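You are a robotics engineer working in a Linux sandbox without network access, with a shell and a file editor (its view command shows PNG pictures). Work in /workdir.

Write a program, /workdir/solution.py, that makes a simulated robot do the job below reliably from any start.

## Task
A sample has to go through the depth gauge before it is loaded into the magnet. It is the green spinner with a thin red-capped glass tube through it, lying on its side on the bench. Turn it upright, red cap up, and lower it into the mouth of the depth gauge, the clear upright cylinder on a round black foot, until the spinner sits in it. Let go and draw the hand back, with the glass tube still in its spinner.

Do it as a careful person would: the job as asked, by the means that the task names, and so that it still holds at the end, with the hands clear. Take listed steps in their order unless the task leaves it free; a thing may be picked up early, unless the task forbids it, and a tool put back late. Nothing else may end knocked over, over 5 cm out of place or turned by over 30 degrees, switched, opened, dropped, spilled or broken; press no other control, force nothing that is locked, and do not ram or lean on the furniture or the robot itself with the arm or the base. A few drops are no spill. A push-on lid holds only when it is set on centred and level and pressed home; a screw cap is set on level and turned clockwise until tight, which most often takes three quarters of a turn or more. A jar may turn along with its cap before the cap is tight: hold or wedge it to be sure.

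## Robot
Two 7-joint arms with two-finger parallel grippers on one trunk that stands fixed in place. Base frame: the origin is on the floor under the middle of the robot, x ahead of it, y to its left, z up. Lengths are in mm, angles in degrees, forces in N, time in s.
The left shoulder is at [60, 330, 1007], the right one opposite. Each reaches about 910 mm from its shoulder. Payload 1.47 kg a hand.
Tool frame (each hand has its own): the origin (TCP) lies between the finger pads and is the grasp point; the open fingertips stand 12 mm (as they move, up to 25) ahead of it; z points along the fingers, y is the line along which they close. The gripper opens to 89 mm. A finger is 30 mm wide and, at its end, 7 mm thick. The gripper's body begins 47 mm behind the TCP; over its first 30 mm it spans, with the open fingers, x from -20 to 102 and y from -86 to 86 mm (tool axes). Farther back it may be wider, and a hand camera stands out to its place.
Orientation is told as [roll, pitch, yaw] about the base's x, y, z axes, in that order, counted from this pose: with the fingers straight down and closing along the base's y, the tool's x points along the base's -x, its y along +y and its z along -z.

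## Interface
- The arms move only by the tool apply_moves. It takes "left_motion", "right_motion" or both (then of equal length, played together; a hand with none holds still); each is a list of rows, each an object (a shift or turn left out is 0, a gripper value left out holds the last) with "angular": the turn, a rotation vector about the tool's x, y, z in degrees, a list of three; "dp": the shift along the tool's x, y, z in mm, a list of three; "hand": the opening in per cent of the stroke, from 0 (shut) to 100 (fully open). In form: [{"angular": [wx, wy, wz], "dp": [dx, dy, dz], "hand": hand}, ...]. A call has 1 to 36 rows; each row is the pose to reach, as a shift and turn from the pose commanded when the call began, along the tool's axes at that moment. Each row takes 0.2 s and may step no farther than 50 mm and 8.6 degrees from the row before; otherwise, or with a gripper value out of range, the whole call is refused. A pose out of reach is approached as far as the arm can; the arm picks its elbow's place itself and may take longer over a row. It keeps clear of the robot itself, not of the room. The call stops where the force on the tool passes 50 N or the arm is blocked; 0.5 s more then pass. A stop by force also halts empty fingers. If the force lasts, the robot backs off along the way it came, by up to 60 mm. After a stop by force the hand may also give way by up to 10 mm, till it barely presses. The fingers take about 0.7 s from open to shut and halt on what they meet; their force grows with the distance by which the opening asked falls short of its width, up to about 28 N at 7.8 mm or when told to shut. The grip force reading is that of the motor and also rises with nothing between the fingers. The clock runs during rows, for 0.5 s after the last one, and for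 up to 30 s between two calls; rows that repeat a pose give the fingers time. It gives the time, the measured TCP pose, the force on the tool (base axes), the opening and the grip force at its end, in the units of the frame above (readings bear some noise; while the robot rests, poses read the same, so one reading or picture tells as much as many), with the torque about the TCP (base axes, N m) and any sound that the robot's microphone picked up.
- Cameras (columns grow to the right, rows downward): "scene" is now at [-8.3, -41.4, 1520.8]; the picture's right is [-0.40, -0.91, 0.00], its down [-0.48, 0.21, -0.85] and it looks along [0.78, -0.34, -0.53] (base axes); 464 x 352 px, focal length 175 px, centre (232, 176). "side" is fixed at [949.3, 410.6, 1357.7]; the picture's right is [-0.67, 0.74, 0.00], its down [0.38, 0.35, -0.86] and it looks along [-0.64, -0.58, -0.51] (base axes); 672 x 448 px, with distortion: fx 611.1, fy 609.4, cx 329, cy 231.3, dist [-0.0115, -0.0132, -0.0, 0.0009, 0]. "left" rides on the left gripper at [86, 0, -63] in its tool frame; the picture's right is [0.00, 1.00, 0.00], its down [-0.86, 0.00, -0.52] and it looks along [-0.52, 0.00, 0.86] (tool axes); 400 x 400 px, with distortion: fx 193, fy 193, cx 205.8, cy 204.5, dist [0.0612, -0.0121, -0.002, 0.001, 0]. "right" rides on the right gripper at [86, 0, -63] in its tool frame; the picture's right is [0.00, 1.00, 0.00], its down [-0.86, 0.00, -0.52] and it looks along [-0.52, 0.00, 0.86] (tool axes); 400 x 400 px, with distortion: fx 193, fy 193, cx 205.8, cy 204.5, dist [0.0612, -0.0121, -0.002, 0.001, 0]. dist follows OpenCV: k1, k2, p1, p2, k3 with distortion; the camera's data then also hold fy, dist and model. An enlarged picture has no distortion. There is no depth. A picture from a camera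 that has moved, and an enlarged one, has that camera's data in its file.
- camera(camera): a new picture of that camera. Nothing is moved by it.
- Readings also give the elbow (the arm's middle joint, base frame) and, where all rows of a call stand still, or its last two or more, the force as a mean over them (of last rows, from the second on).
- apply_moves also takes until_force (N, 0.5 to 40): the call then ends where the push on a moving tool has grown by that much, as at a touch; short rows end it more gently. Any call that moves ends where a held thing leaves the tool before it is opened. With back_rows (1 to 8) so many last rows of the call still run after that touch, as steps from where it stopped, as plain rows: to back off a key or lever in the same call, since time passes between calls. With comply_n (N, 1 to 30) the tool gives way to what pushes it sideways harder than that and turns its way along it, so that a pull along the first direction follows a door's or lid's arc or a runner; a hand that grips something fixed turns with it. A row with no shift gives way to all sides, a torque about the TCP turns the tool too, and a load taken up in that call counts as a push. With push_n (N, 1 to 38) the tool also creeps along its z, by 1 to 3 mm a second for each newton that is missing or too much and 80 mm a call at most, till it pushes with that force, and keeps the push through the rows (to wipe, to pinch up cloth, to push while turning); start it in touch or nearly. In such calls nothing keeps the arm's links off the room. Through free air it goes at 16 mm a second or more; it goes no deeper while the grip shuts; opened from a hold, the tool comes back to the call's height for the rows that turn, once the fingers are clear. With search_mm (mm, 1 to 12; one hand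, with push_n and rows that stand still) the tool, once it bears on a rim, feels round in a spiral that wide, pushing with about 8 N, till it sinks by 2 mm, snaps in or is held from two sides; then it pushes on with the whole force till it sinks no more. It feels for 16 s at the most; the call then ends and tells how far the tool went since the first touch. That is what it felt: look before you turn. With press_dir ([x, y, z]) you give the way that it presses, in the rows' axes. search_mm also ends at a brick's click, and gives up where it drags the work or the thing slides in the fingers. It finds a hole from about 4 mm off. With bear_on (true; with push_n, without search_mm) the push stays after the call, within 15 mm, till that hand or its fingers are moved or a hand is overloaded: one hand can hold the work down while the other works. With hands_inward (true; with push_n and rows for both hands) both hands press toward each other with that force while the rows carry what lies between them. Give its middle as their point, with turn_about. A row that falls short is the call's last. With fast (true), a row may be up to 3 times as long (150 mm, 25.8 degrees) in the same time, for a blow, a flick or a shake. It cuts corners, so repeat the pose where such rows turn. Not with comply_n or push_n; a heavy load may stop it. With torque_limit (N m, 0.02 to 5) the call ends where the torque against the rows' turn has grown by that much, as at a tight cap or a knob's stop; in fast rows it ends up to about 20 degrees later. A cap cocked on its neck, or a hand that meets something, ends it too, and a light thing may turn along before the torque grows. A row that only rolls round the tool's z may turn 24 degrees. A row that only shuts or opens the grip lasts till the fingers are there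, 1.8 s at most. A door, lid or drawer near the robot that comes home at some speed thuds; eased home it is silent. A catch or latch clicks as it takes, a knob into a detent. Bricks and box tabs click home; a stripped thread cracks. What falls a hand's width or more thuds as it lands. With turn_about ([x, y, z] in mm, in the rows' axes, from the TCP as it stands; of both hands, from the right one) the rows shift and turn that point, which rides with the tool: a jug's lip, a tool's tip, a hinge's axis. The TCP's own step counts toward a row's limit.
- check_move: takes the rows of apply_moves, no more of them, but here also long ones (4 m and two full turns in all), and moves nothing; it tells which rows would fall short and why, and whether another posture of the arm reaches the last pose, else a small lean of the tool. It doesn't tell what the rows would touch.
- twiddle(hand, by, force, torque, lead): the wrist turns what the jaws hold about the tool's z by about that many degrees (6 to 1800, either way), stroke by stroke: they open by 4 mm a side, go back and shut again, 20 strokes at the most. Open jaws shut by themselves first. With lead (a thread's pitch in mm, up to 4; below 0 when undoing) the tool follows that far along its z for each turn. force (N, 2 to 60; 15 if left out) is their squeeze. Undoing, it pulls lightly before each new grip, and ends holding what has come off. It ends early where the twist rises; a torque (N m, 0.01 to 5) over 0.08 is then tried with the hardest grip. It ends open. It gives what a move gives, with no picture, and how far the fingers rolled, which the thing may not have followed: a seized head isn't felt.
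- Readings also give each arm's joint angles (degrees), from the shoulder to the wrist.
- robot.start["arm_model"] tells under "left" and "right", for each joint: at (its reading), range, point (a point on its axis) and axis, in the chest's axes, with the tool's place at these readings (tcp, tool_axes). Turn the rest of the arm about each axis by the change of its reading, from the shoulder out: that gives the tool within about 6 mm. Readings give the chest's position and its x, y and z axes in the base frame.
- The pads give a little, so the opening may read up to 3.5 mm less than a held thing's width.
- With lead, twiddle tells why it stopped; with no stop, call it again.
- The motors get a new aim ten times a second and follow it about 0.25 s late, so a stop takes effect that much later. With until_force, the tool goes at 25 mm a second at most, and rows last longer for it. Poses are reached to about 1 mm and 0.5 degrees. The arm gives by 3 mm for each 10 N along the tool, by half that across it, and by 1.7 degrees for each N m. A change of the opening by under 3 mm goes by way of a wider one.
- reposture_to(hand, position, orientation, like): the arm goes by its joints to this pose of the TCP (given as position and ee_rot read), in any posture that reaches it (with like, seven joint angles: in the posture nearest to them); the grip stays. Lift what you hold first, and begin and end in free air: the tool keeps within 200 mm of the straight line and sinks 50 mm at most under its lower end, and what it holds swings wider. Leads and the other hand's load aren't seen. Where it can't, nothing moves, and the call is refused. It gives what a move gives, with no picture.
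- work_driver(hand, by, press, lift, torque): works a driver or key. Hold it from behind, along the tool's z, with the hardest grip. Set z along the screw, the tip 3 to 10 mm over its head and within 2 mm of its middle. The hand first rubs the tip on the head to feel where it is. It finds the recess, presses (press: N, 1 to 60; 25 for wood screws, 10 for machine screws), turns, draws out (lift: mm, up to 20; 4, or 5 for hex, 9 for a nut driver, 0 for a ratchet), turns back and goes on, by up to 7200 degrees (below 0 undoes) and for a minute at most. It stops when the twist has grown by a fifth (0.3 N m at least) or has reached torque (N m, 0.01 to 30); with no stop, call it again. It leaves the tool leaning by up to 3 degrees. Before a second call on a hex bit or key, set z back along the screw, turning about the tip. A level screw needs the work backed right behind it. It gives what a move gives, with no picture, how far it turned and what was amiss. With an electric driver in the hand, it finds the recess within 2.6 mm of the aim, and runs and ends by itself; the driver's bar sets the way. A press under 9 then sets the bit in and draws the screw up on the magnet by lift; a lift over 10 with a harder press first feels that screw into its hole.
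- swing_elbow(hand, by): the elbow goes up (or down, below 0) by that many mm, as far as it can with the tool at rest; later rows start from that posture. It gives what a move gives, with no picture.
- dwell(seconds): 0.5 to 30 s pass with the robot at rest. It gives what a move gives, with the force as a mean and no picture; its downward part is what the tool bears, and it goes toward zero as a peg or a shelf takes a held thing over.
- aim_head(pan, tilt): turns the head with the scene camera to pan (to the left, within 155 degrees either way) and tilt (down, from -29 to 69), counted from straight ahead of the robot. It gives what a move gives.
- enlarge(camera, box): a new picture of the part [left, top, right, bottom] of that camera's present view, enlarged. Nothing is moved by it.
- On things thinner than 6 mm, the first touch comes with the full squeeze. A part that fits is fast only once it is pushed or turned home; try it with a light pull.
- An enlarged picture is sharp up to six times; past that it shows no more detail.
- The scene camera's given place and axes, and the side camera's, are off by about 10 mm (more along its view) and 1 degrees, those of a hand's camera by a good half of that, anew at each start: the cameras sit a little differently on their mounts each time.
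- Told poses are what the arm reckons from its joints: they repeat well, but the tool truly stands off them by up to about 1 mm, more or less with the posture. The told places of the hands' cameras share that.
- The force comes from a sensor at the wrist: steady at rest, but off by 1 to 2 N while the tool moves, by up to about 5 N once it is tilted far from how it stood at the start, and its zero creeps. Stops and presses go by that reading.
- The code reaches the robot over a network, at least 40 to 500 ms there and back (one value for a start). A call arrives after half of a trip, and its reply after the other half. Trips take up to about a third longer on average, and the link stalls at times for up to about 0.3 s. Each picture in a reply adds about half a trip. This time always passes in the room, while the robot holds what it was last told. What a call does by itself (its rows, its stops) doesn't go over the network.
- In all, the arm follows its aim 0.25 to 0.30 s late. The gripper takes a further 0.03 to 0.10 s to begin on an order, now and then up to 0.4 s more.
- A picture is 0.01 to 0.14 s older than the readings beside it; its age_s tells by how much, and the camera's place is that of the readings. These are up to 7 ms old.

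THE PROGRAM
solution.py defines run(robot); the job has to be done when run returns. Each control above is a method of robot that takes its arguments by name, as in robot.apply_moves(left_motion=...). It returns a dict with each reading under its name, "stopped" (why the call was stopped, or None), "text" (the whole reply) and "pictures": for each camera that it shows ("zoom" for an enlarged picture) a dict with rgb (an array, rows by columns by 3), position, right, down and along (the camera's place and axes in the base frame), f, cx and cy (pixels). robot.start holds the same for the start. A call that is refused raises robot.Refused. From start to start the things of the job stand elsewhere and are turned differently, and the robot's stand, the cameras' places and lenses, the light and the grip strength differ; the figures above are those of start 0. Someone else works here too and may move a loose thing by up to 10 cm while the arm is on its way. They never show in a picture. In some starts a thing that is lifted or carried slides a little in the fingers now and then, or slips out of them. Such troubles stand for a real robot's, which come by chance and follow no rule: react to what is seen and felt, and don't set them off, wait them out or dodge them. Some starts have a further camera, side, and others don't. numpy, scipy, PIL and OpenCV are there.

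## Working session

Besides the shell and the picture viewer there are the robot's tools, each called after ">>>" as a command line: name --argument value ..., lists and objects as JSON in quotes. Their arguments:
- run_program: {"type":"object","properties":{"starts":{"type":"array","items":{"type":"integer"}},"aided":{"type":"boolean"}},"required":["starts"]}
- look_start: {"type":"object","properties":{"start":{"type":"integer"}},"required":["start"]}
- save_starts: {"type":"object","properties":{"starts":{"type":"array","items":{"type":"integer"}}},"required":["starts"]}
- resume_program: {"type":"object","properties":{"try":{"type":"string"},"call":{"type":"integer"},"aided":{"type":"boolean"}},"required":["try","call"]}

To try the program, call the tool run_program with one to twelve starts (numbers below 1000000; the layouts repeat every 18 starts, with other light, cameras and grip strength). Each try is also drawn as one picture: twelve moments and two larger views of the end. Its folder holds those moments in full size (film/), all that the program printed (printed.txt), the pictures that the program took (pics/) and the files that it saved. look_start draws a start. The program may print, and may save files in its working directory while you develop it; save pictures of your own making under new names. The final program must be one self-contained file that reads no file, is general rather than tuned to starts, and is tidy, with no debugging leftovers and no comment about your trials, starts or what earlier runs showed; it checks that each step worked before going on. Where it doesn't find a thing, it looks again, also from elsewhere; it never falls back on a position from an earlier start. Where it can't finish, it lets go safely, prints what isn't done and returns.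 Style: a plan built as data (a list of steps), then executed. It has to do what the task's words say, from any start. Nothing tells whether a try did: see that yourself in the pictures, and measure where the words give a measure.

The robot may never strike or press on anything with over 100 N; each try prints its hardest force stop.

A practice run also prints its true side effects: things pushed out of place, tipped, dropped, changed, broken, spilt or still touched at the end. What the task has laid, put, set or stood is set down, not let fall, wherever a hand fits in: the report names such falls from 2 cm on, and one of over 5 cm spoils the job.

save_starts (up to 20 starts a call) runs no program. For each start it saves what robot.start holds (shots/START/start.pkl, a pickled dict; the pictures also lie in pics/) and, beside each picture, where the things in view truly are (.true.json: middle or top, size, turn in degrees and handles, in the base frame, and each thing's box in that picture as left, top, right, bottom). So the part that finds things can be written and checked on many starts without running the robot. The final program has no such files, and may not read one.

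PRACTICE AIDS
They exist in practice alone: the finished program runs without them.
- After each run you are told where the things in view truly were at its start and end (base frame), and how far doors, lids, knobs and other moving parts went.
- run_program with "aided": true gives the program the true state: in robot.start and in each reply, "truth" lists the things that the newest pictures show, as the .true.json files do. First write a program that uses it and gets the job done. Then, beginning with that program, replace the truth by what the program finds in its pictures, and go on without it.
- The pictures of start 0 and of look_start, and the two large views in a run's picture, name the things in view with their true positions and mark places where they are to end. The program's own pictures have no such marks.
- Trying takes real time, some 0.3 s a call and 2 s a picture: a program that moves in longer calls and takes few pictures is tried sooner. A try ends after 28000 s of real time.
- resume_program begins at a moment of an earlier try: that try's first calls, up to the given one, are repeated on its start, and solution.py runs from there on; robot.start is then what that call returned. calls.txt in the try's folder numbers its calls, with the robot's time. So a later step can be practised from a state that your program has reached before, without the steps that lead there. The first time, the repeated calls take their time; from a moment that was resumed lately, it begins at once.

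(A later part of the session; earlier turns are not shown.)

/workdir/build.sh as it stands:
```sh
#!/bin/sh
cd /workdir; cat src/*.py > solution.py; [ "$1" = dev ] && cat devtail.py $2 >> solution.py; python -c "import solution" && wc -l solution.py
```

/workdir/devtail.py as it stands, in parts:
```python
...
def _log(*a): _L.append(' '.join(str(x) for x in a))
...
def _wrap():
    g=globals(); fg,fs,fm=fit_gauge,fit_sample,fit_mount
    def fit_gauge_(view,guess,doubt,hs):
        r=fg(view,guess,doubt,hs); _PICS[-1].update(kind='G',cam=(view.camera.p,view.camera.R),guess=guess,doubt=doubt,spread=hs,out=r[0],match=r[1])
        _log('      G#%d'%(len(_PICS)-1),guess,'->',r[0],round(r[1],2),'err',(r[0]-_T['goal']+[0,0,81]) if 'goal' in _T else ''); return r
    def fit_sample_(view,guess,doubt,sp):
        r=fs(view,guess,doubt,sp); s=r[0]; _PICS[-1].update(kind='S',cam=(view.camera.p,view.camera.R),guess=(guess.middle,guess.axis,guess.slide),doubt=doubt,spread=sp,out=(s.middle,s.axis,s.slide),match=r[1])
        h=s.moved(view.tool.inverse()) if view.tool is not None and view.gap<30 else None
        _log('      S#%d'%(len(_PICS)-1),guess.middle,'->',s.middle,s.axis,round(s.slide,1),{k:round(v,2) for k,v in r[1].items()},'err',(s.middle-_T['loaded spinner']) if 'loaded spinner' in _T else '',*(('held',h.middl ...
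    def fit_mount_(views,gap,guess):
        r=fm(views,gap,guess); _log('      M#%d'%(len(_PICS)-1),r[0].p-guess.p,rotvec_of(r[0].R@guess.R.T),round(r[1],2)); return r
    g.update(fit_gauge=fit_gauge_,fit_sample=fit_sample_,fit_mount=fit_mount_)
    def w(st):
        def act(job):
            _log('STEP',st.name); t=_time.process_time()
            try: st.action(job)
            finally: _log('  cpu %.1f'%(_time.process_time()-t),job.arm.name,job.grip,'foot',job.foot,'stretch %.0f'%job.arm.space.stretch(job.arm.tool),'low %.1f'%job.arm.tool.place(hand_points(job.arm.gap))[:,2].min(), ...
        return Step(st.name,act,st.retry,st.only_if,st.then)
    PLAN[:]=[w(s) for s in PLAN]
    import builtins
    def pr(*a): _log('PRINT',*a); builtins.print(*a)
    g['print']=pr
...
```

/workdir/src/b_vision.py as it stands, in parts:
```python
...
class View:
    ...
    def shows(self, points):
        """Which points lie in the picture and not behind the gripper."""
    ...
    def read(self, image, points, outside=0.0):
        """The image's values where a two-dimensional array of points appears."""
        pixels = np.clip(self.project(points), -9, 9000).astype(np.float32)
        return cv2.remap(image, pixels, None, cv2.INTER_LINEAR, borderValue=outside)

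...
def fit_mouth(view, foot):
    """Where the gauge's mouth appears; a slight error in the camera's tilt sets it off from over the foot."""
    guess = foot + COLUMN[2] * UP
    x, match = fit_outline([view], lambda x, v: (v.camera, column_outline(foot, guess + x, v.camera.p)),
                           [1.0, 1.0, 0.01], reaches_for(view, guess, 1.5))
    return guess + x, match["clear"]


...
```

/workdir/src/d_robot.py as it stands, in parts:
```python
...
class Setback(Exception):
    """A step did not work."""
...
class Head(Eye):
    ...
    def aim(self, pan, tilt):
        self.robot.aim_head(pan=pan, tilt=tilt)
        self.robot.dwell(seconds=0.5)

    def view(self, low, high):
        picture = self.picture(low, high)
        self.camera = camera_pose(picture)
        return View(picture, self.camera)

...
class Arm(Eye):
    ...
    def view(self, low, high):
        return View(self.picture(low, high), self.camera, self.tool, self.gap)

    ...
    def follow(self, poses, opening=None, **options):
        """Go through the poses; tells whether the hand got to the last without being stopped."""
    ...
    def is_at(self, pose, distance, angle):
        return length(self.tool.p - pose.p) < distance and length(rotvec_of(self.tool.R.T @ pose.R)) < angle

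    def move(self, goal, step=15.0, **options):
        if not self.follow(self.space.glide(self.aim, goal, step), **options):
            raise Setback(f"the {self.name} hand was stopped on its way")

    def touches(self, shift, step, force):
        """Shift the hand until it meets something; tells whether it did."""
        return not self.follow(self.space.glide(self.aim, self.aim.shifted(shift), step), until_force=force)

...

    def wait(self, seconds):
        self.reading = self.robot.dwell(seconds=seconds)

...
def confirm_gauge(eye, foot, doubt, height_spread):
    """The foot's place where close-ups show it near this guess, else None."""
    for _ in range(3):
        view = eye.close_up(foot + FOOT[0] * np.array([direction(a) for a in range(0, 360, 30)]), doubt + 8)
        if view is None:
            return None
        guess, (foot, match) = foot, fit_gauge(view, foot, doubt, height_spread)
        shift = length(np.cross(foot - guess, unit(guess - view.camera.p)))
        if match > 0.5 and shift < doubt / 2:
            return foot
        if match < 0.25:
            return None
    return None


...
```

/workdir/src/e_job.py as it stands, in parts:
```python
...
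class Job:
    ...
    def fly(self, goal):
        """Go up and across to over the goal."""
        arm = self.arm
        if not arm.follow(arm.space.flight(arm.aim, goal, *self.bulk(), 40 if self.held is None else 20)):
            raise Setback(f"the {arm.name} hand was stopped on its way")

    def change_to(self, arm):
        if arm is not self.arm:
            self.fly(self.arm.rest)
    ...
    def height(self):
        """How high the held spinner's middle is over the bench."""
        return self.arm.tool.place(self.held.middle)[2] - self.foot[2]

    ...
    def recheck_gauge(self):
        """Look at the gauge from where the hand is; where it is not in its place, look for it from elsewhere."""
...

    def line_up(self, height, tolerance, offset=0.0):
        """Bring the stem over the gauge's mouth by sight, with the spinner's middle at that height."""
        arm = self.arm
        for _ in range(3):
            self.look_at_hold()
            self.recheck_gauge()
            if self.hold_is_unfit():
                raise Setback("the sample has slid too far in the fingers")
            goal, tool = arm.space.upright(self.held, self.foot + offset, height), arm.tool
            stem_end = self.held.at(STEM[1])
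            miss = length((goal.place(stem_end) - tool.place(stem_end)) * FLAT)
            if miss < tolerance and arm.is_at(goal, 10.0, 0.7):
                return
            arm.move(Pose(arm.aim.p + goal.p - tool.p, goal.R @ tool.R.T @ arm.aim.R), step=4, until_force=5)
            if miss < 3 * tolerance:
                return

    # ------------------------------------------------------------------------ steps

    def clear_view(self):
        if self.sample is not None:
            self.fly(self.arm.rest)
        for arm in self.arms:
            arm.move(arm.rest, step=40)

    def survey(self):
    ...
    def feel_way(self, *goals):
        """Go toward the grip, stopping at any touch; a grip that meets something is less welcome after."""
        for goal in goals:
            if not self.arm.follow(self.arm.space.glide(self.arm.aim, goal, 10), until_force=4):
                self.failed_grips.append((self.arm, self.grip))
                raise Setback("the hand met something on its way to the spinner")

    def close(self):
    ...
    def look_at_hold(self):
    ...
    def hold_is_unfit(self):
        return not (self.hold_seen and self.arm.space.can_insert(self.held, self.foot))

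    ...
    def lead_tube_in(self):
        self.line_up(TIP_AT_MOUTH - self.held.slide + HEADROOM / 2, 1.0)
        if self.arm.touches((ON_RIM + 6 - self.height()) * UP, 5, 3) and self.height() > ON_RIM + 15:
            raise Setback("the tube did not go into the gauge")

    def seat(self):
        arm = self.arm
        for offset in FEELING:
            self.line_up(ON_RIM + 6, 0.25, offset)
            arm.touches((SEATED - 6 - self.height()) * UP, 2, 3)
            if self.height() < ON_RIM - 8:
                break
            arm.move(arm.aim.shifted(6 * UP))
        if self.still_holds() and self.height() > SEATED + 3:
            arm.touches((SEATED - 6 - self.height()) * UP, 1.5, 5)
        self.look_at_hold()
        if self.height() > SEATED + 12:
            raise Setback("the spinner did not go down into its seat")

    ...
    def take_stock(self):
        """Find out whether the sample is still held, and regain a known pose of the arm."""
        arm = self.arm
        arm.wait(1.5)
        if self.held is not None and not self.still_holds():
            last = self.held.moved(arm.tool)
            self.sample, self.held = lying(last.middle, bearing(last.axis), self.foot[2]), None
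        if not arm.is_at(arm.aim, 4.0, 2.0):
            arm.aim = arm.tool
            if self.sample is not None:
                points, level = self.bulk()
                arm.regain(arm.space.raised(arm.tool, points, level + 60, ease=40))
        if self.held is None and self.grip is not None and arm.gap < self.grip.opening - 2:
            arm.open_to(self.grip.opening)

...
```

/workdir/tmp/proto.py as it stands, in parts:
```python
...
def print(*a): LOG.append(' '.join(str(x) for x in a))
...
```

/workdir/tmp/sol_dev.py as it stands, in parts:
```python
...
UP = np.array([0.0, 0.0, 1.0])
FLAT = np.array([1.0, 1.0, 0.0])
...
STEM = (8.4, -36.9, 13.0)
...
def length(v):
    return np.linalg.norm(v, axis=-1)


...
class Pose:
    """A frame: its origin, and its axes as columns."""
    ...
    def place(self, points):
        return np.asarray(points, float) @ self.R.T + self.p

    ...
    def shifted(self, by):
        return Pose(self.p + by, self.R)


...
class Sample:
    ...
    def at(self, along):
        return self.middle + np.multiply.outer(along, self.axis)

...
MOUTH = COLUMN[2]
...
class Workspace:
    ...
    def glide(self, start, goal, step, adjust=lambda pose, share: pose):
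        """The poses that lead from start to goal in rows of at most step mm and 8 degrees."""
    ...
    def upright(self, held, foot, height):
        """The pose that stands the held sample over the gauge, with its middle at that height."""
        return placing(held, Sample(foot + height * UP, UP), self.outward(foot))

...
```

View /workdir/tmp/m1.png

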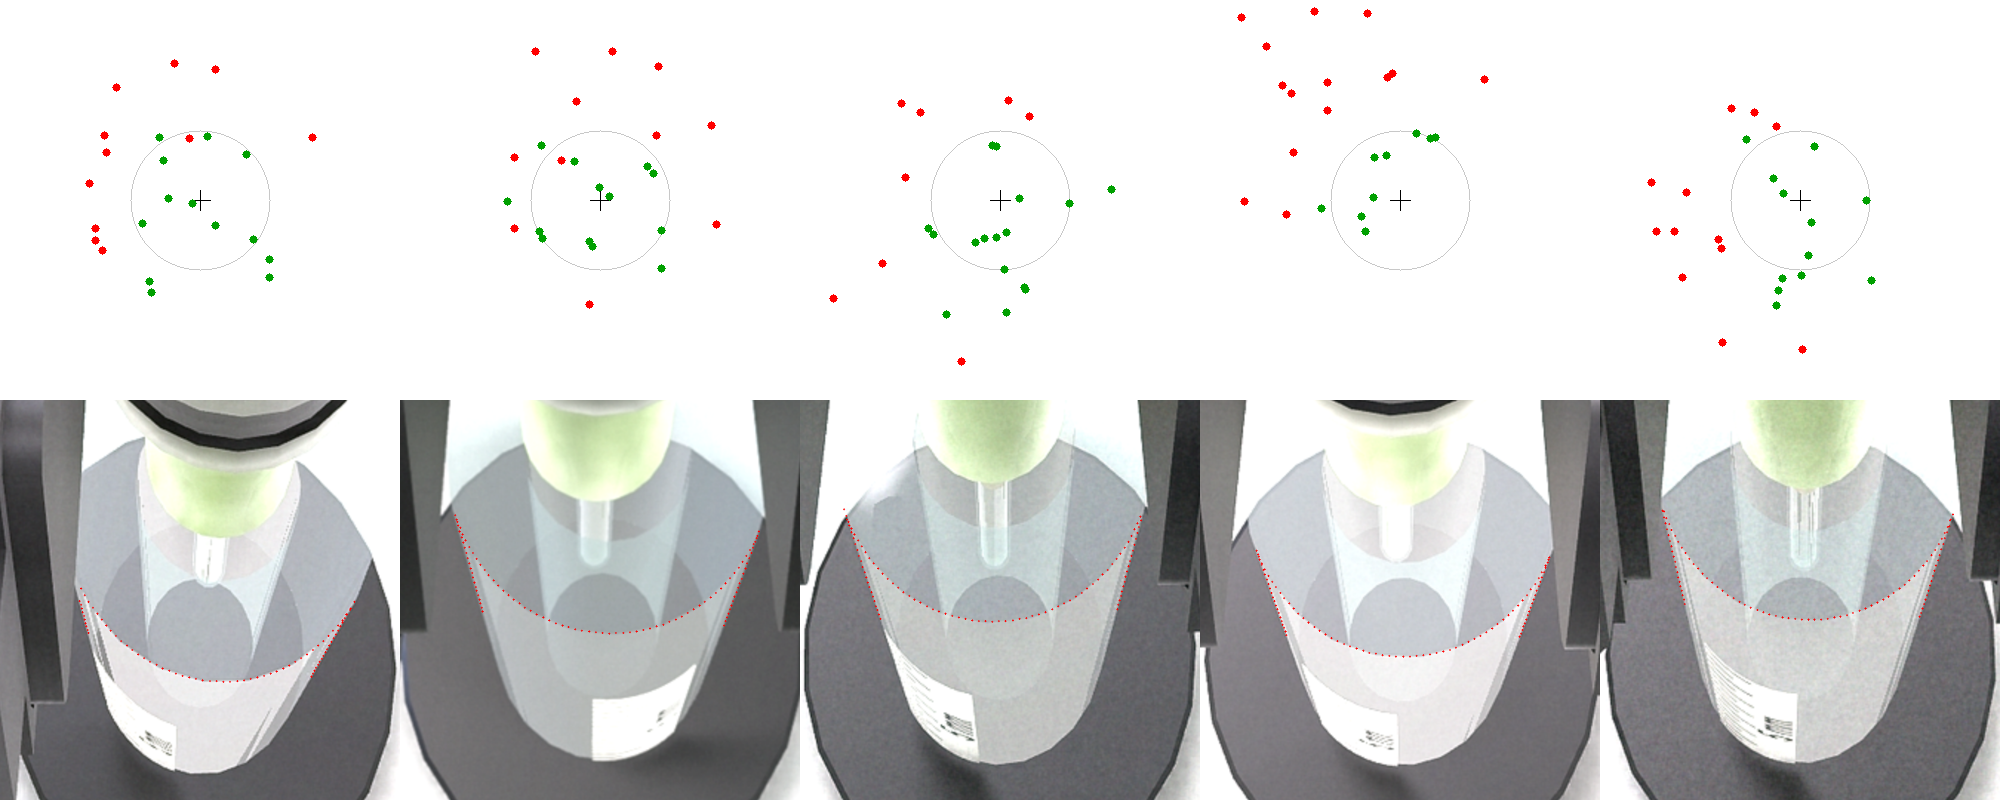

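```bash
cd /workdir && python - <<'EOF'
p='/workdir/src/e_job.py'; s=open(p).read()
s=s.replace('''            raise Setback(f"the {arm.name} hand was stopped on its way")

    def change_to''','''            raise Setback(f"the {arm.name} hand was stopped on its way")
        arm.settle()

    def change_to''')
old=s[s.index('    def line_up('):s.index('    # ------------------------------------------------------------------------ steps')]
s=s.replace(old,'''    def line_up(self, height, tolerance, offset=0.0):
        """Bring the stem over the gauge's mouth by sight, with the spinner's middle at that height.

        Each correction ends going down, so that the joints' play lies as it will when lowering.
        """
        arm = self.arm
        for _ in range(4):
            arm.settle()
            self.look_at_hold()
            self.recheck_gauge()
            if self.hold_is_unfit():
                raise Setback("the sample has slid too far in the fingers")
            goal, tool = arm.space.upright(self.held, self.foot + offset, height), arm.tool
            stem_end = self.held.at(STEM[1])
            if length((goal.place(stem_end) - tool.place(stem_end)) * FLAT) < tolerance and arm.is_at(goal, 12, 0.7):
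                return
            goal = Pose(arm.aim.p + goal.p - tool.p, goal.R @ tool.R.T @ arm.aim.R)
            arm.move(goal.shifted(4 * UP), goal, step=2.5, until_force=5)

''')
s=s.replace('arm.wait(1.5)','arm.settle(1.5)').replace('HEADROOM / 2, 1.0)','HEADROOM / 2, 1.5)').replace('ON_RIM + 6, 0.25, offset','ON_RIM + 6, 0.45, offset')
open(p,'w').write(s)
p='/workdir/src/d_robot.py'; s=open(p).read()
s=s.replace('def wait(self, seconds):','def settle(self, seconds=0.5):')
s=s.replace('''    def move(self, goal, step=15.0, **options):
        if not self.follow(self.space.glide(self.aim, goal, step), **options):
''','''    def way(self, goals, step):
        return [pose for start, goal in zip((self.aim, *goals), goals) for pose in self.space.glide(start, goal, step)]

    def move(self, *goals, step=15.0, **options):
        if not self.follow(self.way(goals, step), **options):
''').replace('self.space.glide(self.aim, self.aim.shifted(shift), step)','self.way([self.aim.shifted(shift)], step)')
s=s.replace('''        if match > 0.5 and shift < doubt / 2:
            return foot
''','''        if match > 0.45 and shift < doubt / 2:
            mouth, match = fit_mouth(view, foot)
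            return mouth - MOUTH * UP if match > 0.7 and view.shows(mouth) else foot
''').replace('''"""The foot's place where close-ups show it near this guess, else None."""''','''"""The place on the bench under the gauge's mouth, where close-ups show it near this guess, else None."""''')
open(p,'w').write(s)
p='/workdir/src/e_job.py'; s=open(p).read()
s=s.replace('''        for goal in goals:
            if not self.arm.follow(self.arm.space.glide(self.arm.aim, goal, 10), until_force=4):
                self.failed_grips.append((self.arm, self.grip))
                raise Setback("the hand met something on its way to the spinner")
''','''        if not self.arm.follow(self.arm.way(goals, 10), until_force=4):
            self.failed_grips.append((self.arm, self.grip))
            raise Setback("the hand met something on its way to the spinner")
''')
open(p,'w').write(s)
p='/workdir/devtail.py'; s=open(p).read()
s=s.replace("    g.update(fit_gauge","""    fo=fit_mouth
    def fit_mouth_(view,foot):
        r=fo(view,foot); _log('      mouth',r[0]-foot,round(r[1],2),view.shows(r[0])); return r
    g.update(fit_mouth=fit_mouth_,fit_gauge""")
open(p,'w').write(s)
EOF
cat > rep.py <<'EOF'
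import sys,glob,re
for d in sorted(glob.glob('runs/%s_*'%sys.argv[1]),key=lambda d:int(d.split('start')[1])):
    T=open(d+'/mylog.txt').read(); n=int(d.split('start')[1])
    seat=[len(re.findall(r"'until_force': 3",x.split('STEP')[0])) for x in T.split('STEP lower')[1:]]
    M=re.findall(r'M#.* ([\d.]+)$',T,re.M); F=re.findall(r'foot \[.* ([\d.]+) *\]',T)
    H=re.findall(r'held \[(.*)\] (\S+)',T); H=[[float(v) for v in h[0].split()]+[float(h[1])] for h in H]
    import numpy as np
    print(n,n%18,'t',re.findall(r'^ +([\d.]+) ',T,re.M)[-1],'seat',seat,'M',M,'z',F[-1:],'hold range',np.ptp(H,axis=0).round(1) if H else '',set(re.findall(r'(\w+) Grip\(along=(\S+), lean=(\S+), camera=(\S+)\)',T)),re.findall(r'heard: ([^\']*)',T),'TRACEBACK' if 'Traceback' in T else '')
EOF
./build.sh dev
```

```text
1318 solution.py
```

>>> run_program --starts '[20,21,22,23,24,25,26,27,28,29,30,31]'

```text
start 20: the program ran to its end; ended at 105 s after 65 calls; force stops 0; side effects: none; picture: runs/008_start20/film.png
truly, at the start (base frame, mm): loaded spinner middle [693.0, 15.0, 811.0], turned -11.0 degrees; depth gauge top [880.0, -5.0, 881.0], turned -90.0 degrees
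truly, at the end (base frame, mm): loaded spinner middle [881.0, -5.0, 918.0], turned 36.0 degrees; depth gauge top [880.0, -5.0, 881.0], turned -90.0 degrees
Done: the spinner sits upright in the depth gauge with its tube, and the hands are clear.

start 21: the program ran to its end; ended at 85 s after 53 calls; force stops 0; side effects: none; picture: runs/008_start21/film.png
truly, at the start (base frame, mm): loaded spinner middle [643.0, 65.0, 811.0], turned -11.0 degrees; depth gauge top [736.0, 90.0, 881.0], turned -90.0 degrees; tube cap middle [650.0, -6.0, 817.0], turned -11.0 degrees; mounted red-capped tube middle [641.0, 80.0, 810.0], turned -11.0 degrees
truly, at the end (base frame, mm): loaded spinner middle [737.0, 91.0, 918.0], turned 47.0 degrees; depth gauge top [736.0, 90.0, 881.0], turned -90.0 degrees; tube cap middle [711.0, 516.0, 982.0], turned -90.0 degrees; tube cap middle [711.0, 548.0, 982.0], turned -90.0 degrees; tube cap middle [711.0, 580.0, 982.0], turned -90.0 degrees
Done: the spinner sits upright in the depth gauge with its tube, and the hands are clear.

start 22: the program ran to its end; ended at 116 s after 64 calls; force stops 0; side effects: none; picture: runs/008_start22/film.png
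truly, at the start (base frame, mm): loaded spinner middle [693.0, 15.0, 811.0], turned -11.0 degrees; depth gauge top [828.0, 40.0, 881.0], turned -90.0 degrees
truly, at the end (base frame, mm): loaded spinner middle [829.0, 40.0, 918.0], turned 40.0 degrees; depth gauge top [828.0, 40.0, 881.0], turned -90.0 degrees
Done: the spinner sits upright in the depth gauge with its tube, and the hands are clear.

start 23: the program ran to its end; ended at 99 s after 73 calls; force stops 0; side effects: none; picture: runs/008_start23/film.png
truly, at the start (base frame, mm): loaded spinner middle [693.0, 65.0, 811.0], turned -11.0 degrees; depth gauge top [880.0, 48.0, 881.0], turned -90.0 degrees; mounted red-capped tube middle [691.0, 80.0, 810.0], turned -11.0 degrees
truly, at the end (base frame, mm): loaded spinner middle [880.0, 48.0, 918.0], turned 41.0 degrees; depth gauge top [880.0, 48.0, 881.0], turned -90.0 degrees
Done: the spinner sits upright in the depth gauge with its tube, and the hands are clear.

start 24: the program ran to its end; ended at 185 s after 144 calls; force stops 0; side effects: none; picture: runs/008_start24/film.png
truly, at the start (base frame, mm): loaded spinner middle [693.0, 65.0, 811.0], turned -11.0 degrees; depth gauge top [812.0, 90.0, 881.0], turned -90.0 degrees; tube cap middle [700.0, -6.0, 817.0], turned -10.0 degrees
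truly, at the end (base frame, mm): loaded spinner middle [813.0, 91.0, 918.0], turned 75.0 degrees; depth gauge top [812.0, 90.0, 881.0], turned -90.0 degrees
Could not turn the sample upright over the gauge: the right hand was stopped on its way.
Could not see how the sample sits in the fingers: the sample has slipped out of the fingers.
Could not lay the sample down for a better grip: the right hand was stopped on its way.
Done: the spinner sits upright in the depth gauge with its tube, and the hands are clear.

start 25: the program ran to its end; ended at 82 s after 56 calls; force stops 0; side effects: none; picture: runs/008_start25/film.png
truly, at the start (base frame, mm): loaded spinner middle [693.0, 15.0, 811.0], turned -11.0 degrees; depth gauge top [748.0, 40.0, 881.0], turned -90.0 degrees
truly, at the end (base frame, mm): loaded spinner middle [747.0, 40.0, 918.0], turned 42.0 degrees; depth gauge top [748.0, 40.0, 881.0], turned -90.0 degrees; tube cap middle [723.0, 466.0, 982.0], turned -90.0 degrees; tube cap middle [723.0, 498.0, 982.0], turned -90.0 degrees; tube cap middle [723.0, 530.0, 982.0], turned -90.0 degrees; tube cap middle [723.0, 562.0, 982.0], turned -90.0 degrees; empty blue-capped tube middle [723.0, 466.0, 895.0], turned -90.0 degrees
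Done: the spinner sits upright in the depth gauge with its tube, and the hands are clear.

start 26: the program ran to its end; ended at 89 s after 64 calls; force stops 0; side effects: none; picture: runs/008_start26/film.png
truly, at the start (base frame, mm): loaded spinner middle [643.0, -35.0, 811.0], turned -11.0 degrees; depth gauge top [747.0, -10.0, 881.0], turned -90.0 degrees; tube cap middle [650.0, -106.0, 817.0], turned -11.0 degrees; mounted red-capped tube middle [641.0, -20.0, 810.0], turned -11.0 degrees; bare spinner middle [737.0, 155.0, 843.0], turned -30.0 degrees
truly, at the end (base frame, mm): loaded spinner middle [747.0, -10.0, 918.0], turned 40.0 degrees; depth gauge top [747.0, -10.0, 881.0], turned -90.0 degrees; tube cap middle [722.0, 512.0, 982.0], turned -90.0 degrees
Done: the spinner sits upright in the depth gauge with its tube, and the hands are clear.

start 27: the program ran to its end; ended at 146 s after 119 calls; force stops 0; side effects: none; picture: runs/008_start27/film.png
truly, at the start (base frame, mm): loaded spinner middle [593.0, -35.0, 811.0], turned -11.0 degrees; depth gauge top [667.0, -10.0, 881.0], turned -90.0 degrees; bare spinner middle [657.0, 155.0, 843.0], turned -30.0 degrees; bare spinner middle [657.0, 200.0, 843.0], turned -49.0 degrees; bare spinner middle [657.0, 245.0, 843.0], turned -71.0 degrees; tube cap middle [642.0, 416.0, 982.0], turned -90.0 degrees; spinner block middle [657.0, 200.0, 828.0], turned -90.0 degrees; mounted red-capped tube middle [591.0, -20.0, 810.0], turned -11.0 degrees; bare spinner middle [657.0, 290.0, 843.0], turned -90.0 degrees; tube cap middle [642.0, 448.0, 982.0], turned -90.0 degrees; depth gauge middle [667.0, -10.0, 865.0], turned -90.0 degrees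; empty blue-capped tube middle [642.0, 416.0, 895.0], turned -90.0 degrees
truly, at the end (base frame, mm): loaded spinner middle [668.0, -9.0, 918.0], turned -35.0 degrees; depth gauge top [667.0, -10.0, 881.0], turned -90.0 degrees; tube cap middle [642.0, 416.0, 982.0], turned -90.0 degrees; tube cap middle [642.0, 448.0, 982.0], turned -90.0 degrees; tube cap middle [642.0, 480.0, 982.0], turned -90.0 degrees; tube cap middle [642.0, 512.0, 982.0], turned -90.0 degrees; empty blue-capped tube middle [642.0, 416.0, 895.0], turned -90.0 degrees; empty white-capped tube middle [642.0, 448.0, 895.0], turned -90.0 degrees; filled yellow-capped tube middle [642.0, 480.0, 895.0], turned -90.0 degrees; filled green-capped tube middle [642.0, 512.0, 895.0], turned -90.0 degrees; bare spinner middle [657.0, 290.0, 843.0], turned -90.0 degrees; bare spinner middle [657.0, 245.0, 843.0], turned -71.0 degrees; filled blue-capped tube middle [642.0, 544.0, 895.0], turned -90.0 degrees; bare spinner middle [657.0, 200.0, 843.0], turned -49.0 degrees; tube rack middle [642.0, 480.0, 835.0], turned -90.0 degrees; filled red-capped tube middle [642.0, 576.0, 895.0], turned -90.0 degrees
Could not see how the sample sits in the fingers: the sample has slipped out of the fingers.
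Could not turn the sample upright over the gauge: the right hand was stopped on its way.
Done: the spinner sits upright in the depth gauge with its tube, and the hands are clear.

start 28: the program ran to its end; ended at 84 s after 56 calls; force stops 0; side effects: none; picture: runs/008_start28/film.png
truly, at the start (base frame, mm): loaded spinner middle [587.0, 64.0, 811.0], turned -1.0 degrees; depth gauge top [632.0, 90.0, 881.0], turned -90.0 degrees; bare spinner middle [587.0, 255.0, 843.0], turned -30.0 degrees; bare spinner middle [587.0, 300.0, 843.0], turned -49.0 degrees; tube cap middle [572.0, 516.0, 982.0], turned -90.0 degrees; bare spinner middle [587.0, 345.0, 843.0], turned -71.0 degrees; spinner block middle [587.0, 300.0, 828.0], turned -90.0 degrees; bare spinner middle [587.0, 390.0, 843.0], turned -90.0 degrees; tube cap middle [572.0, 548.0, 982.0], turned -90.0 degrees; tube cap middle [591.0, -7.0, 817.0], turned -1.0 degrees; empty blue-capped tube middle [572.0, 516.0, 895.0], turned -90.0 degrees; tube cap middle [572.0, 580.0, 982.0], turned -90.0 degrees; mounted red-capped tube middle [586.0, 80.0, 810.0], turned -1.0 degrees; depth gauge middle [632.0, 90.0, 865.0], turned -90.0 degrees; empty white-capped tube middle [572.0, 548.0, 895.0], turned -90.0 degrees; tube cap middle [572.0, 612.0, 982.0], turned -90.0 degrees
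truly, at the end (base frame, mm): loaded spinner middle [632.0, 90.0, 918.0], turned 81.0 degrees; depth gauge top [632.0, 90.0, 881.0], turned -90.0 degrees; tube cap middle [572.0, 516.0, 982.0], turned -90.0 degrees; tube cap middle [572.0, 548.0, 982.0], turned -90.0 degrees; tube cap middle [572.0, 580.0, 982.0], turned -90.0 degrees; bare spinner middle [587.0, 345.0, 843.0], turned -71.0 degrees; bare spinner middle [587.0, 300.0, 843.0], turned -49.0 degrees; bare spinner middle [587.0, 390.0, 843.0], turned -90.0 degrees; empty blue-capped tube middle [572.0, 516.0, 895.0], turned -90.0 degrees; bare spinner middle [587.0, 255.0, 843.0], turned -30.0 degrees; tube cap middle [572.0, 612.0, 982.0], turned -90.0 degrees; tube cap middle [632.0, 90.0, 989.0], turned 81.0 degrees; spinner block middle [587.0, 300.0, 828.0], turned -90.0 degrees; empty white-capped tube middle [572.0, 548.0, 895.0], turned -90.0 degrees; tube cap middle [572.0, 644.0, 982.0], turned -90.0 degrees; filled yellow-capped tube middle [572.0, 580.0, 895.0], turned -90.0 degrees
Done: the spinner sits upright in the depth gauge with its tube, and the hands are clear.

start 29: the program ran to its end; ended at 162 s after 99 calls; force stops 0; side effects: none; picture: runs/008_start29/film.png
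truly, at the start (base frame, mm): loaded spinner middle [693.0, 15.0, 811.0], turned -11.0 degrees; depth gauge top [880.0, 86.0, 881.0], turned -90.0 degrees; tube cap middle [700.0, -56.0, 817.0], turned -11.0 degrees; mounted red-capped tube middle [691.0, 30.0, 810.0], turned -11.0 degrees
truly, at the end (base frame, mm): loaded spinner middle [880.0, 86.0, 918.0], turned -3.0 degrees; depth gauge top [880.0, 86.0, 881.0], turned -90.0 degrees
Done: the spinner sits upright in the depth gauge with its tube, and the hands are clear.

start 30: the program ran to its end; ended at 81 s after 56 calls; force stops 0; side effects: none; picture: runs/008_start30/film.png
truly, at the start (base frame, mm): loaded spinner middle [643.0, -35.0, 811.0], turned -11.0 degrees; depth gauge top [762.0, -10.0, 881.0], turned -90.0 degrees; tube cap middle [650.0, -106.0, 817.0], turned -11.0 degrees
truly, at the end (base frame, mm): loaded spinner middle [762.0, -10.0, 918.0], turned 39.0 degrees; depth gauge top [762.0, -10.0, 881.0], turned -90.0 degrees; tube cap middle [737.0, 416.0, 982.0], turned -90.0 degrees; tube cap middle [737.0, 448.0, 982.0], turned -90.0 degrees; tube cap middle [737.0, 480.0, 982.0], turned -90.0 degrees; tube cap middle [737.0, 512.0, 982.0], turned -90.0 degrees; empty blue-capped tube middle [737.0, 416.0, 895.0], turned -90.0 degrees; tube cap middle [737.0, 544.0, 982.0], turned -90.0 degrees
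Done: the spinner sits upright in the depth gauge with its tube, and the hands are clear.

start 31: the program ran to its end; ended at 95 s after 69 calls; force stops 0; side effects: none; picture: runs/008_start31/film.png
truly, at the start (base frame, mm): loaded spinner middle [693.0, -36.0, 811.0], turned -10.0 degrees; depth gauge top [735.0, -20.0, 881.0], turned -90.0 degrees; bare spinner middle [708.0, 155.0, 843.0], turned -30.0 degrees; bare spinner middle [708.0, 200.0, 843.0], turned -49.0 degrees; bare spinner middle [708.0, 245.0, 843.0], turned -71.0 degrees; spinner block middle [708.0, 200.0, 828.0], turned -90.0 degrees; bare spinner middle [708.0, 290.0, 843.0], turned -90.0 degrees
truly, at the end (base frame, mm): loaded spinner middle [736.0, -20.0, 918.0], turned 40.0 degrees; depth gauge top [735.0, -20.0, 881.0], turned -90.0 degrees; filled yellow-capped tube middle [693.0, 480.0, 895.0], turned -90.0 degrees; filled green-capped tube middle [693.0, 512.0, 895.0], turned -90.0 degrees; bare spinner middle [708.0, 290.0, 843.0], turned -90.0 degrees
Done: the spinner sits upright in the depth gauge with its tube, and the hands are clear.
```

```bash
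cd /workdir && python rep.py 008; cat > lg.sh <<'EOF'
#!/bin/sh
# compact log view
sed -e 's/apply_moves//; s/ J \[[^]]*\]//; s/  */ /g; s/stopped in row \([0-9]*\) ([a-z]* hand): the force on the tool changed[^"]*/TOUCH \1/; s/ err *$//; s/\(\.[0-9][0-9]\)[0-9]*/\1/g' -e "s/'green': //; s/'red': //; s/'dark': //; s/'until_force': /uf/; s/ {} / /; s/ \[\] *$//" runs/$1/mylog.txt | grep -v "^ cpu\|^ mouth"
EOF
chmod +x lg.sh; ./lg.sh 008_start24 | awk '/STEP grip/{p=1} /STEP measure/{if(p==1)p=2} /STEP choose/{p=0} /STEP let go/{p=0} p' | grep -v "G#" | cut -c1-250
```

```text
20 2 t 105.2 seat [1] M ['0.95'] z ['799.5'] hold range [0.2 0.1 1.1 2.4] {('right', '30', '17', '1')} [] 
21 3 t 84.7 seat [1] M ['0.99'] z ['799.43'] hold range [0.2 0.  0.2 0.1] {('right', '34', '17', '1')} [] 
22 4 t 115.5 seat [1] M ['0.94'] z ['799.16'] hold range [3.1 0.3 0.4 0.8] {('right', '30', '17', '1')} [] 
23 5 t 99.3 seat [1] M ['0.99'] z ['799.58'] hold range [0.2 0.1 0.1 0.2] {('right', '30', '17', '1')} [] 
24 6 t 184.7 seat [1] M ['0.98'] z ['799.67'] hold range [16.1 16.2 42.3 53.8] {('right', '34', '17', '1'), ('right', '30', '17', '1')} ['thud'] 
25 7 t 81.7 seat [1] M ['1.0'] z ['800.14'] hold range [3.6 0.3 0.4 2.2] {('right', '30', '17', '1')} [] 
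26 8 t 88.9 seat [1] M ['0.95'] z ['799.67'] hold range [0.2 0.2 1.  2. ] {('right', '30', '17', '1')} [] 
27 9 t 146.2 seat [1] M ['0.99'] z ['801.29'] hold range [0.2 0.9 0.3 0.1] {('right', '38', '17', '1'), ('right', '34', '17', '1')} ['thud'] 
28 10 t 83.9 seat [1] M ['0.99'] z ['798.86'] hold range [0.1 0.1 0.2 0.1] {('right', '38', '17', '1')} [] 
29 11 t 162.0 seat [1] M ['0.97', '0.96'] z ['799.35'] hold range [0.6 0.4 0.8 0.4] {('left', '30', '17', '1'), ('right', '30', '17', '1')} [] 
30 12 t 81.2 seat [1] M ['0.99'] z ['798.99'] hold range [0.4 0.1 0.2 0.3] {('right', '30', '17', '1')} [] 
31 13 t 95.0 seat [1] M ['0.96'] z ['800.33'] hold range [0.1 0.1 0.2 0.1] {('right', '38', '17', '1')} [] 
STEP grip the spinner
 40.7 right 2 [0. 0. 0.] 16.85 -> [696.7, 29.4, 828.9] F [-0.1, -0.1, 0.2] gap 24.4
STEP lift the sample
 42.1 right 4 [ -4.69 3.5 -29.67] -> [693.4, 27.4, 859.6] F [-0.1, -0.4, -0.1] gap 24.4
STEP see how the sample sits in the fingers
 S#16 [689.87 62.43 841.45] -> [689.75 62.93 841.46] [ 0.1 -0.99 0.08] 0.1 {1.0, 1.0, 0.85} err held [-31.21 0.16 25.11] 16.7
STEP turn the sample upright over the gauge
 45.0 right 33 [ -92.01 -111.24 -213.78] -> [635.9, -4.5, 996.9] F [-0.5, 0.1, 1.5] gap 14.8 ['heard: thud', 'stopped in row 11 (right hand): the held thing left the tool; the commanded pose is now the measured one'] 
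PRINT Could not turn the sample upright over the gauge: the right hand was stopped on its way.
 47.1 dwell right 0 {'seconds': 1.5} -> [636.4, -5.6, 994.7] F [0.1, -0.2, -0.3] gap 14.8
 48.3 right 2 [0. 0. 0.] 38.20 -> [636.4, -5.6, 994.7] F [0.0, -0.3, -0.2] gap 33.6
STEP measure the gauge and the sample from close by
 50.7 right 8 [ -3.46 66.95 -21.46] -> [571.4, -23.0, 1015.0] F [0.1, -0.4, -0.3] gap 33.6
 51.8 dwell right 0 {'seconds': 0.5} -> [571.5, -23.4, 1015.6] F [0.0, -0.3, -0.2] gap 33.6
 53.2 right 2 [0. 0. 0.] 100.0 -> [571.5, -23.4, 1015.6] F [0.1, -0.2, -0.2] gap 88.8
 S#19 [626.46 25.15 810.65] -> [626.46 25.15 810.65] [ 0.31 -0.95 0.08] 0.0 {0.0, 0.0, 0.0}
 S#20 [670.7 29.6 810.35] -> [670.03 27.71 811.62] [ 0.06 -0.99 0.09] -0.1 {0.92, 0.98, 1.0}
 57.6 right 14 [-140.26 -20.61 -19.05] -> [660.7, 87.6, 997.2] F [0.4, -0.4, 0.0] gap 88.3
 58.7 dwell right 0 {'seconds': 0.5} -> [660.5, 87.6, 997.7] F [0.1, -0.2, 0.0] gap 88.8
 S#23 [670.03 27.71 811.62] -> [670.3 29.07 809.98] [ 0.06 -1. 0.07] 0.3 {1.0, 0.8, 0.94}
STEP grip the spinner
 76.2 right 2 [0. 0. 0.] 16.85 -> [672.5, -9.7, 829.3] F [0.2, -0.2, 0.2] gap 24.8
STEP lift the sample
 77.6 right 4 [ -6.12 0. -29.37] -> [672.6, -9.8, 858.4] F [0.0, -0.1, -0.3] gap 15.6
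STEP see how the sample sits in the fingers
PRINT Could not see how the sample sits in the fingers: the sample has slipped out of the fingers.
 79.7 dwell right 0 {'seconds': 1.5} -> [672.7, -9.5, 858.9] F [0.0, -0.2, 0.0] gap 15.6
 80.9 right 2 [0. 0. 0.] 38.20 -> [672.7, -9.4, 858.9] F [-0.3, 0.0, -0.1] gap 34.4
STEP measure the gauge and the sample from close by
 84.2 right 13 [ -17.38 97.76 -158.94] -> [575.9, -29.5, 1019.1] F [0.3, -0.2, 0.2] gap 34.4
 85.3 dwell right 0 {'seconds': 0.5} -> [575.9, -29.5, 1018.7] F [0.4, -0.1, 0.0] gap 34.4
 86.9 right 2 [0. 0. 0.] 100.0 -> [575.9, -29.5, 1018.8] F [0.4, -0.2, -0.1] gap 88.8
 S#29 [670.36 28.01 810.74] -> [671.1 26.46 811.27] [ 0.07 -0.99 0.08] 0.0 {0.91, 0.96, 1.0}
 91.0 right 14 [-142.84 -14.61 -19.8 ] -> [659.7, 86.6, 1000.0] F [0.1, -0.3, -0.1] gap 88.8
 92.1 dwell right 0 {'seconds': 0.5} -> [659.8, 86.3, 1000.5] F [-0.1, -0.5, 0.1] gap 88.8
 S#32 [671.1 26.46 811.27] -> [671.15 27.42 810.13] [ 0.07 -0.99 0.08] 0.3 {1.0, 0.78, 0.94}
STEP grip the spinner
 111.8 right 2 [0. 0. 0.] 16.85 -> [673.7, -10.3, 829.0] F [0.1, -0.2, -0.2] gap 25.2
STEP lift the sample
 113.2 right 4 [ -6.1 -0. -29.37] -> [673.8, -10.3, 859.2] F [0.1, -0.2, -0.5] gap 22.1
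STEP see how the sample sits in the fingers
 S#36 [671.24 26.54 841.23] -> [671.55 24.48 844.34] [ 0.1 -0.99 0.08] 0.0 {0.0, 0.0, 0.09} err held [-31.12 -0.01 21.62] 16.5
 S#37 [671.24 26.54 841.23] -> [682.13 34.73 852.96] [-0.33 -0.94 0.1 ] 0.0 {0.0, 0.0, 0.31} err held [-42.23 -11.2 15.07] 18.1
 S#38 [671.29 25.33 835.08] -> [677.5 27.48 838.82] [ 0.08 -0.95 0.3 ] 0.0 {0.0, 0.0, 0.02} err held [-32.57 -6.16 27.54] 29.0
 S#39 [671.26 26.45 847.5 ] -> [671.28 26.93 848.84] [ 0.09 -0.99 -0.12] 0.0 {0.0, 0.0, 0.06} err held [-34.44 0.11 17.71] 4.9
 S#40 [671.44 22.6 828.86] -> [671.44 22.6 828.86] [ 0.06 -0.86 0.5 ] 0.0 {0.0, 0.0, 0.0} err held [-26.15 0.16 36.4 ] 41.9
 S#41 [671.38 24.89 854.11] -> [666.65 23.5 852.46] [ 0.21 -0.89 -0.4 ] 2.8 {0.0, 0.58, 0.06} err held [-32.11 4.96 13.55] -11.9
 S#42 [666.65 23.5 852.46] -> [666.85 27.97 838.02] [ 0.21 -0.93 -0.29] -0.3 {0.0, 0.9, 0.06} err held [-33.53 4.43 28.59] -5.5
 S#43 [666.85 27.97 838.02] -> [669.02 32.15 811.01] [ 0.18 -0.98 0.09] 0.4 {0.56, 1.0, 0.79} err held [-32.01 1.91 55.84] 16.7
STEP lay the sample down for a better grip
 115.6 right 7 [ -21.95 -0.06 -112.33] -> [673.2, -10.6, 857.9] F [0.4, -0.6, -0.1] gap 14.8 ['stopped in row 1 (right hand): the held thing left the tool; the commanded pose is now the measured one'] 
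PRINT Could not lay the sample down for a better grip: the right hand was stopped on its way.
 117.7 dwell right 0 {'seconds': 1.5} -> [674.0, -10.5, 858.9] F [0.4, -0.4, -0.2] gap 14.8
 118.9 right 2 [0. 0. 0.] 38.20 -> [674.0, -10.5, 858.9] F [0.3, -0.4, -0.4] gap 34.0
STEP measure the gauge and the sample from close by
 122.2 right 13 [ -19.09 98.96 -160.23] -> [575.8, -30.6, 1020.5] F [0.1, -0.3, -0.4] gap 34.0
 123.3 dwell right 0 {'seconds': 0.5} -> [576.0, -30.8, 1020.2] F [0.2, -0.2, -0.2] gap 34.0
 124.8 right 2 [0. 0. 0.] 100.0 -> [576.0, -30.8, 1020.2] F [0.1, -0.4, -0.2] gap 88.8
 S#46 [671.44 26.34 811.18] -> [669.17 31.12 810.86] [ 0.18 -0.98 0.08] 0.0 {0.92, 0.96, 1.0}
 S#47 [669.17 31.12 810.86] -> [669.19 31.14 810.86] [ 0.18 -0.98 0.08] 0.0 {0.92, 0.96, 1.0}
 129.1 right 14 [-145.02 -11.87 -19.73] -> [659.5, 89.5, 1001.1] F [0.5, -0.4, -0.4] gap 88.8
 130.2 dwell right 0 {'seconds': 0.5} -> [659.6, 89.3, 1001.1] F [0.2, -0.4, -0.2] gap 88.3
 S#50 [669.19 31.14 810.86] -> [669.44 32.02 810.13] [ 0.18 -0.98 0.08] 0.3 {1.0, 0.78, 0.96}
STEP grip the spinner
 147.9 right 2 [0. 0. 0.] 16.85 -> [676.5, -9.5, 829.4] F [0.2, -0.3, -0.1] gap 24.4
STEP lift the sample
 149.3 right 4 [ -6.15 0. -29.36] -> [676.8, -9.8, 859.0] F [0.4, 0.0, -0.3] gap 24.4
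STEP see how the sample sits in the fingers
 S#54 [669.46 30.94 840.65] -> [669.37 31.03 840.52] [ 0.18 -0.98 0.07] 0.1 {1.0, 1.0, 0.81} err held [-36.85 -0.01 26.58] 16.0
STEP turn the sample upright over the gauge
 156.6 right 32 [-113.57 -137.54 -216.32] -> [799.8, 81.7, 1093.7] F [0.2, -0.5, -0.1] gap 24.4
 157.7 dwell right 0 {'seconds': 0.5} -> [800.1, 81.3, 1093.9] F [0.1, -0.7, 0.1] gap 24.4
STEP lead the tube into the gauge's mouth
 158.8 dwell right 0 {'seconds': 0.5} -> [800.1, 81.3, 1093.8] F [0.1, -0.7, -0.1] gap 24.4
 S#55 [ 813.55 88.78 1051.06] -> [ 816.14 90.21 1049.58] [-0.09 -0.05 0.99] 0.1 {1.0, 1.0, 0.81} err held [-37.45 -0.02 29.83] 21.9
 160.4 right 3 {uf5} [-4.37 -1.91 2.58] -> [800.9, 83.7, 1088.5] F [0.1, -0.3, -0.1] gap 24.4
 161.5 dwell right 0 {'seconds': 0.5} -> [800.9, 83.6, 1088.8] F [0.3, -0.4, 0.0] gap 24.4
 S#57 [ 812.93 90.18 1042.93] -> [ 813. 90.23 1042.67] [0. 0. 1.] 0.1 {1.0, 1.0, 0.75} err held [-37.66 -0.04 30. ] 21.8
 165.3 right 14 {uf3} [-64.14 -0.15 25.71] -> [800.2, 84.3, 1020.2] F [0.4, -0.3, 0.3] gap 24.4
STEP lower the spinner into its seat
 166.4 dwell right 0 {'seconds': 0.5} -> [800.2, 84.0, 1020.0] F [0.4, -0.1, 0.1] gap 24.4
 S#59 [812.3 90.63 973.87] -> [812.3 90.63 973.82] [0. 0. 1.] 0.1 {1.0, 0.98, 0.73} err held [-37.7 -0.04 30.03] 21.8
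 173.9 right 32 {uf3} [-57.69 -0.13 23.13] -> [800.7, 83.6, 963.3] F [0.0, -0.3, 1.0] gap 24.4 ["TOUCH 32"] 
 S#61 [812.86 90.3 917.15] -> [812.86 90.29 917.35] [-0. 0. 1.] 0.1 {1.0, 1.0, 0.75} err held [-37.51 -0.03 29.95] 21.9
```

```bash
cd /workdir && ./lg.sh 008_start27 | awk '/STEP grip/{p=1} /STEP measure/{if(p==1)p=2} /STEP choose/{p=0} /STEP lead/{p=0} p' | grep -v "G#" | cut -c1-250
```

```text
STEP grip the spinner
 38.5 right 2 [0. 0. 0.] 16.85 -> [597.1, -75.9, 830.6] F [-0.4, 0.1, 0.5] gap 24.4
STEP lift the sample
 39.9 right 4 [ -6.22 0. -29.35] -> [596.8, -76.0, 861.1] F [-0.5, 0.0, 0.6] gap 15.1 ['heard: thud'] 
STEP see how the sample sits in the fingers
PRINT Could not see how the sample sits in the fingers: the sample has slipped out of the fingers.
 41.9 dwell right 0 {'seconds': 1.5} -> [596.7, -76.0, 860.7] F [-0.4, 0.1, 0.6] gap 15.1
 43.1 right 2 [0. 0. 0.] 38.20 -> [596.7, -76.0, 860.7] F [-0.5, 0.3, 0.6] gap 34.4
STEP measure the gauge and the sample from close by
 46.5 right 13 [ -68.94 10.83 -148.51] -> [582.1, -41.0, 1019.1] F [0.9, -0.5, -0.6] gap 34.4
 47.5 dwell right 0 {'seconds': 0.5} -> [582.4, -40.8, 1019.8] F [0.6, -0.3, -0.3] gap 34.4
 48.9 right 2 [0. 0. 0.] 100.0 -> [582.4, -40.8, 1019.8] F [0.6, -0.3, -0.3] gap 88.8
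 S#18 [592.45 -36.72 812.48] -> [592.45 -36.72 812.48] [ 0.09 -0.99 0.08] 0.0 {0.0, 0.0, 0.0}
 S#19 [621.03 -27.92 812.65] -> [619.3 -27.86 813.72] [ 0.22 -0.97 0.09] -0.2 {0.89, 0.98, 1.0}
 52.8 right 14 [-37.5 44.72 8.1 ] -> [560.4, 11.5, 1002.3] F [0.4, 0.0, -0.9] gap 88.8
 53.9 dwell right 0 {'seconds': 0.5} -> [560.5, 11.4, 1002.2] F [0.5, -0.1, -0.9] gap 88.8
 S#22 [619.3 -27.86 813.72] -> [619.74 -28.05 812.06] [ 0.22 -0.97 0.08] 0.0 {1.0, 0.8, 0.96}
STEP grip the spinner
 71.6 right 2 [0. 0. 0.] 16.85 -> [630.7, -71.5, 830.8] F [-0.5, 0.1, 0.6] gap 24.4
STEP lift the sample
 73.0 right 4 [ -6.12 -0. -29.37] -> [630.3, -71.5, 861.5] F [-0.6, 0.1, 0.5] gap 24.4
STEP see how the sample sits in the fingers
 S#26 [620.15 -28.99 844.35] -> [620.28 -28.51 843.7 ] [ 0.23 -0.97 0.08] -0.3 {1.0, 1.0, 0.85} err held [-39.52 0.43 26.52] 16.7
STEP turn the sample upright over the gauge
 74.9 right 23 [ -94.72 -35.62 -222.35] -> [631.1, -71.7, 956.2] F [-1.0, -0.3, 1.4] gap 15.1 ['stopped in row 7 (right hand): the held thing left the tool; the commanded pose is now the measured one'] 
PRINT Could not turn the sample upright over the gauge: the right hand was stopped on its way.
 77.0 dwell right 0 {'seconds': 1.5} -> [630.2, -71.3, 955.1] F [-0.4, 0.2, 0.6] gap 15.1
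 78.2 right 2 [0. 0. 0.] 38.20 -> [630.2, -71.3, 955.1] F [-0.5, 0.2, 0.7] gap 34.4
STEP measure the gauge and the sample from close by
 80.7 right 9 [-50.4 39.8 -54.65] -> [583.1, -43.3, 1018.4] F [0.9, -0.4, -1.1] gap 34.4
 81.8 dwell right 0 {'seconds': 0.5} -> [583.0, -42.6, 1019.1] F [0.7, -0.2, -0.5] gap 34.4
 83.2 right 2 [0. 0. 0.] 100.0 -> [583.0, -42.6, 1019.0] F [0.8, -0.2, -0.5] gap 88.8
 S#29 [620.23 -28.3 812.44] -> [612.58 -29.69 813.48] [ 0.17 -0.98 0.08] -0.2 {0.89, 0.96, 1.0}
 S#30 [612.58 -29.69 813.48] -> [612.57 -29.67 813.41] [ 0.17 -0.98 0.08] -0.2 {0.93, 0.98, 1.0}
 87.0 right 14 [-36.35 49.56 8.41] -> [556.9, 10.6, 1001.5] F [1.0, 0.4, -1.1] gap 88.8
 88.1 dwell right 0 {'seconds': 0.5} -> [556.9, 10.8, 1001.6] F [0.8, 0.0, -1.3] gap 88.8
 S#33 [612.57 -29.67 813.41] -> [613.12 -30.24 812.06] [ 0.17 -0.98 0.08] 0.1 {0.96, 0.83, 0.96}
STEP grip the spinner
 105.0 right 2 [0. 0. 0.] 16.85 -> [620.0, -74.1, 831.0] F [-0.2, 0.1, 0.3] gap 25.2
STEP lift the sample
 106.4 right 4 [ -6.13 -0. -29.37] -> [619.7, -74.5, 860.2] F [-0.2, 0.1, 0.3] gap 25.2
STEP see how the sample sits in the fingers
 S#37 [613.09 -31.84 842.71] -> [612.53 -31.09 842.44] [ 0.16 -0.98 0.08] -0.3 {1.0, 1.0, 0.9} err held [-39.35 -0.49 26.52] 16.6
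STEP turn the sample upright over the gauge
 112.2 right 24 [ -97.86 -42.89 -221.87] -> [654.3, -17.2, 1098.2] F [-0.5, 0.8, -0.1] gap 25.2
 113.2 dwell right 0 {'seconds': 0.5} -> [654.4, -17.4, 1098.0] F [-0.2, 0.3, -0.2] gap 25.2
```

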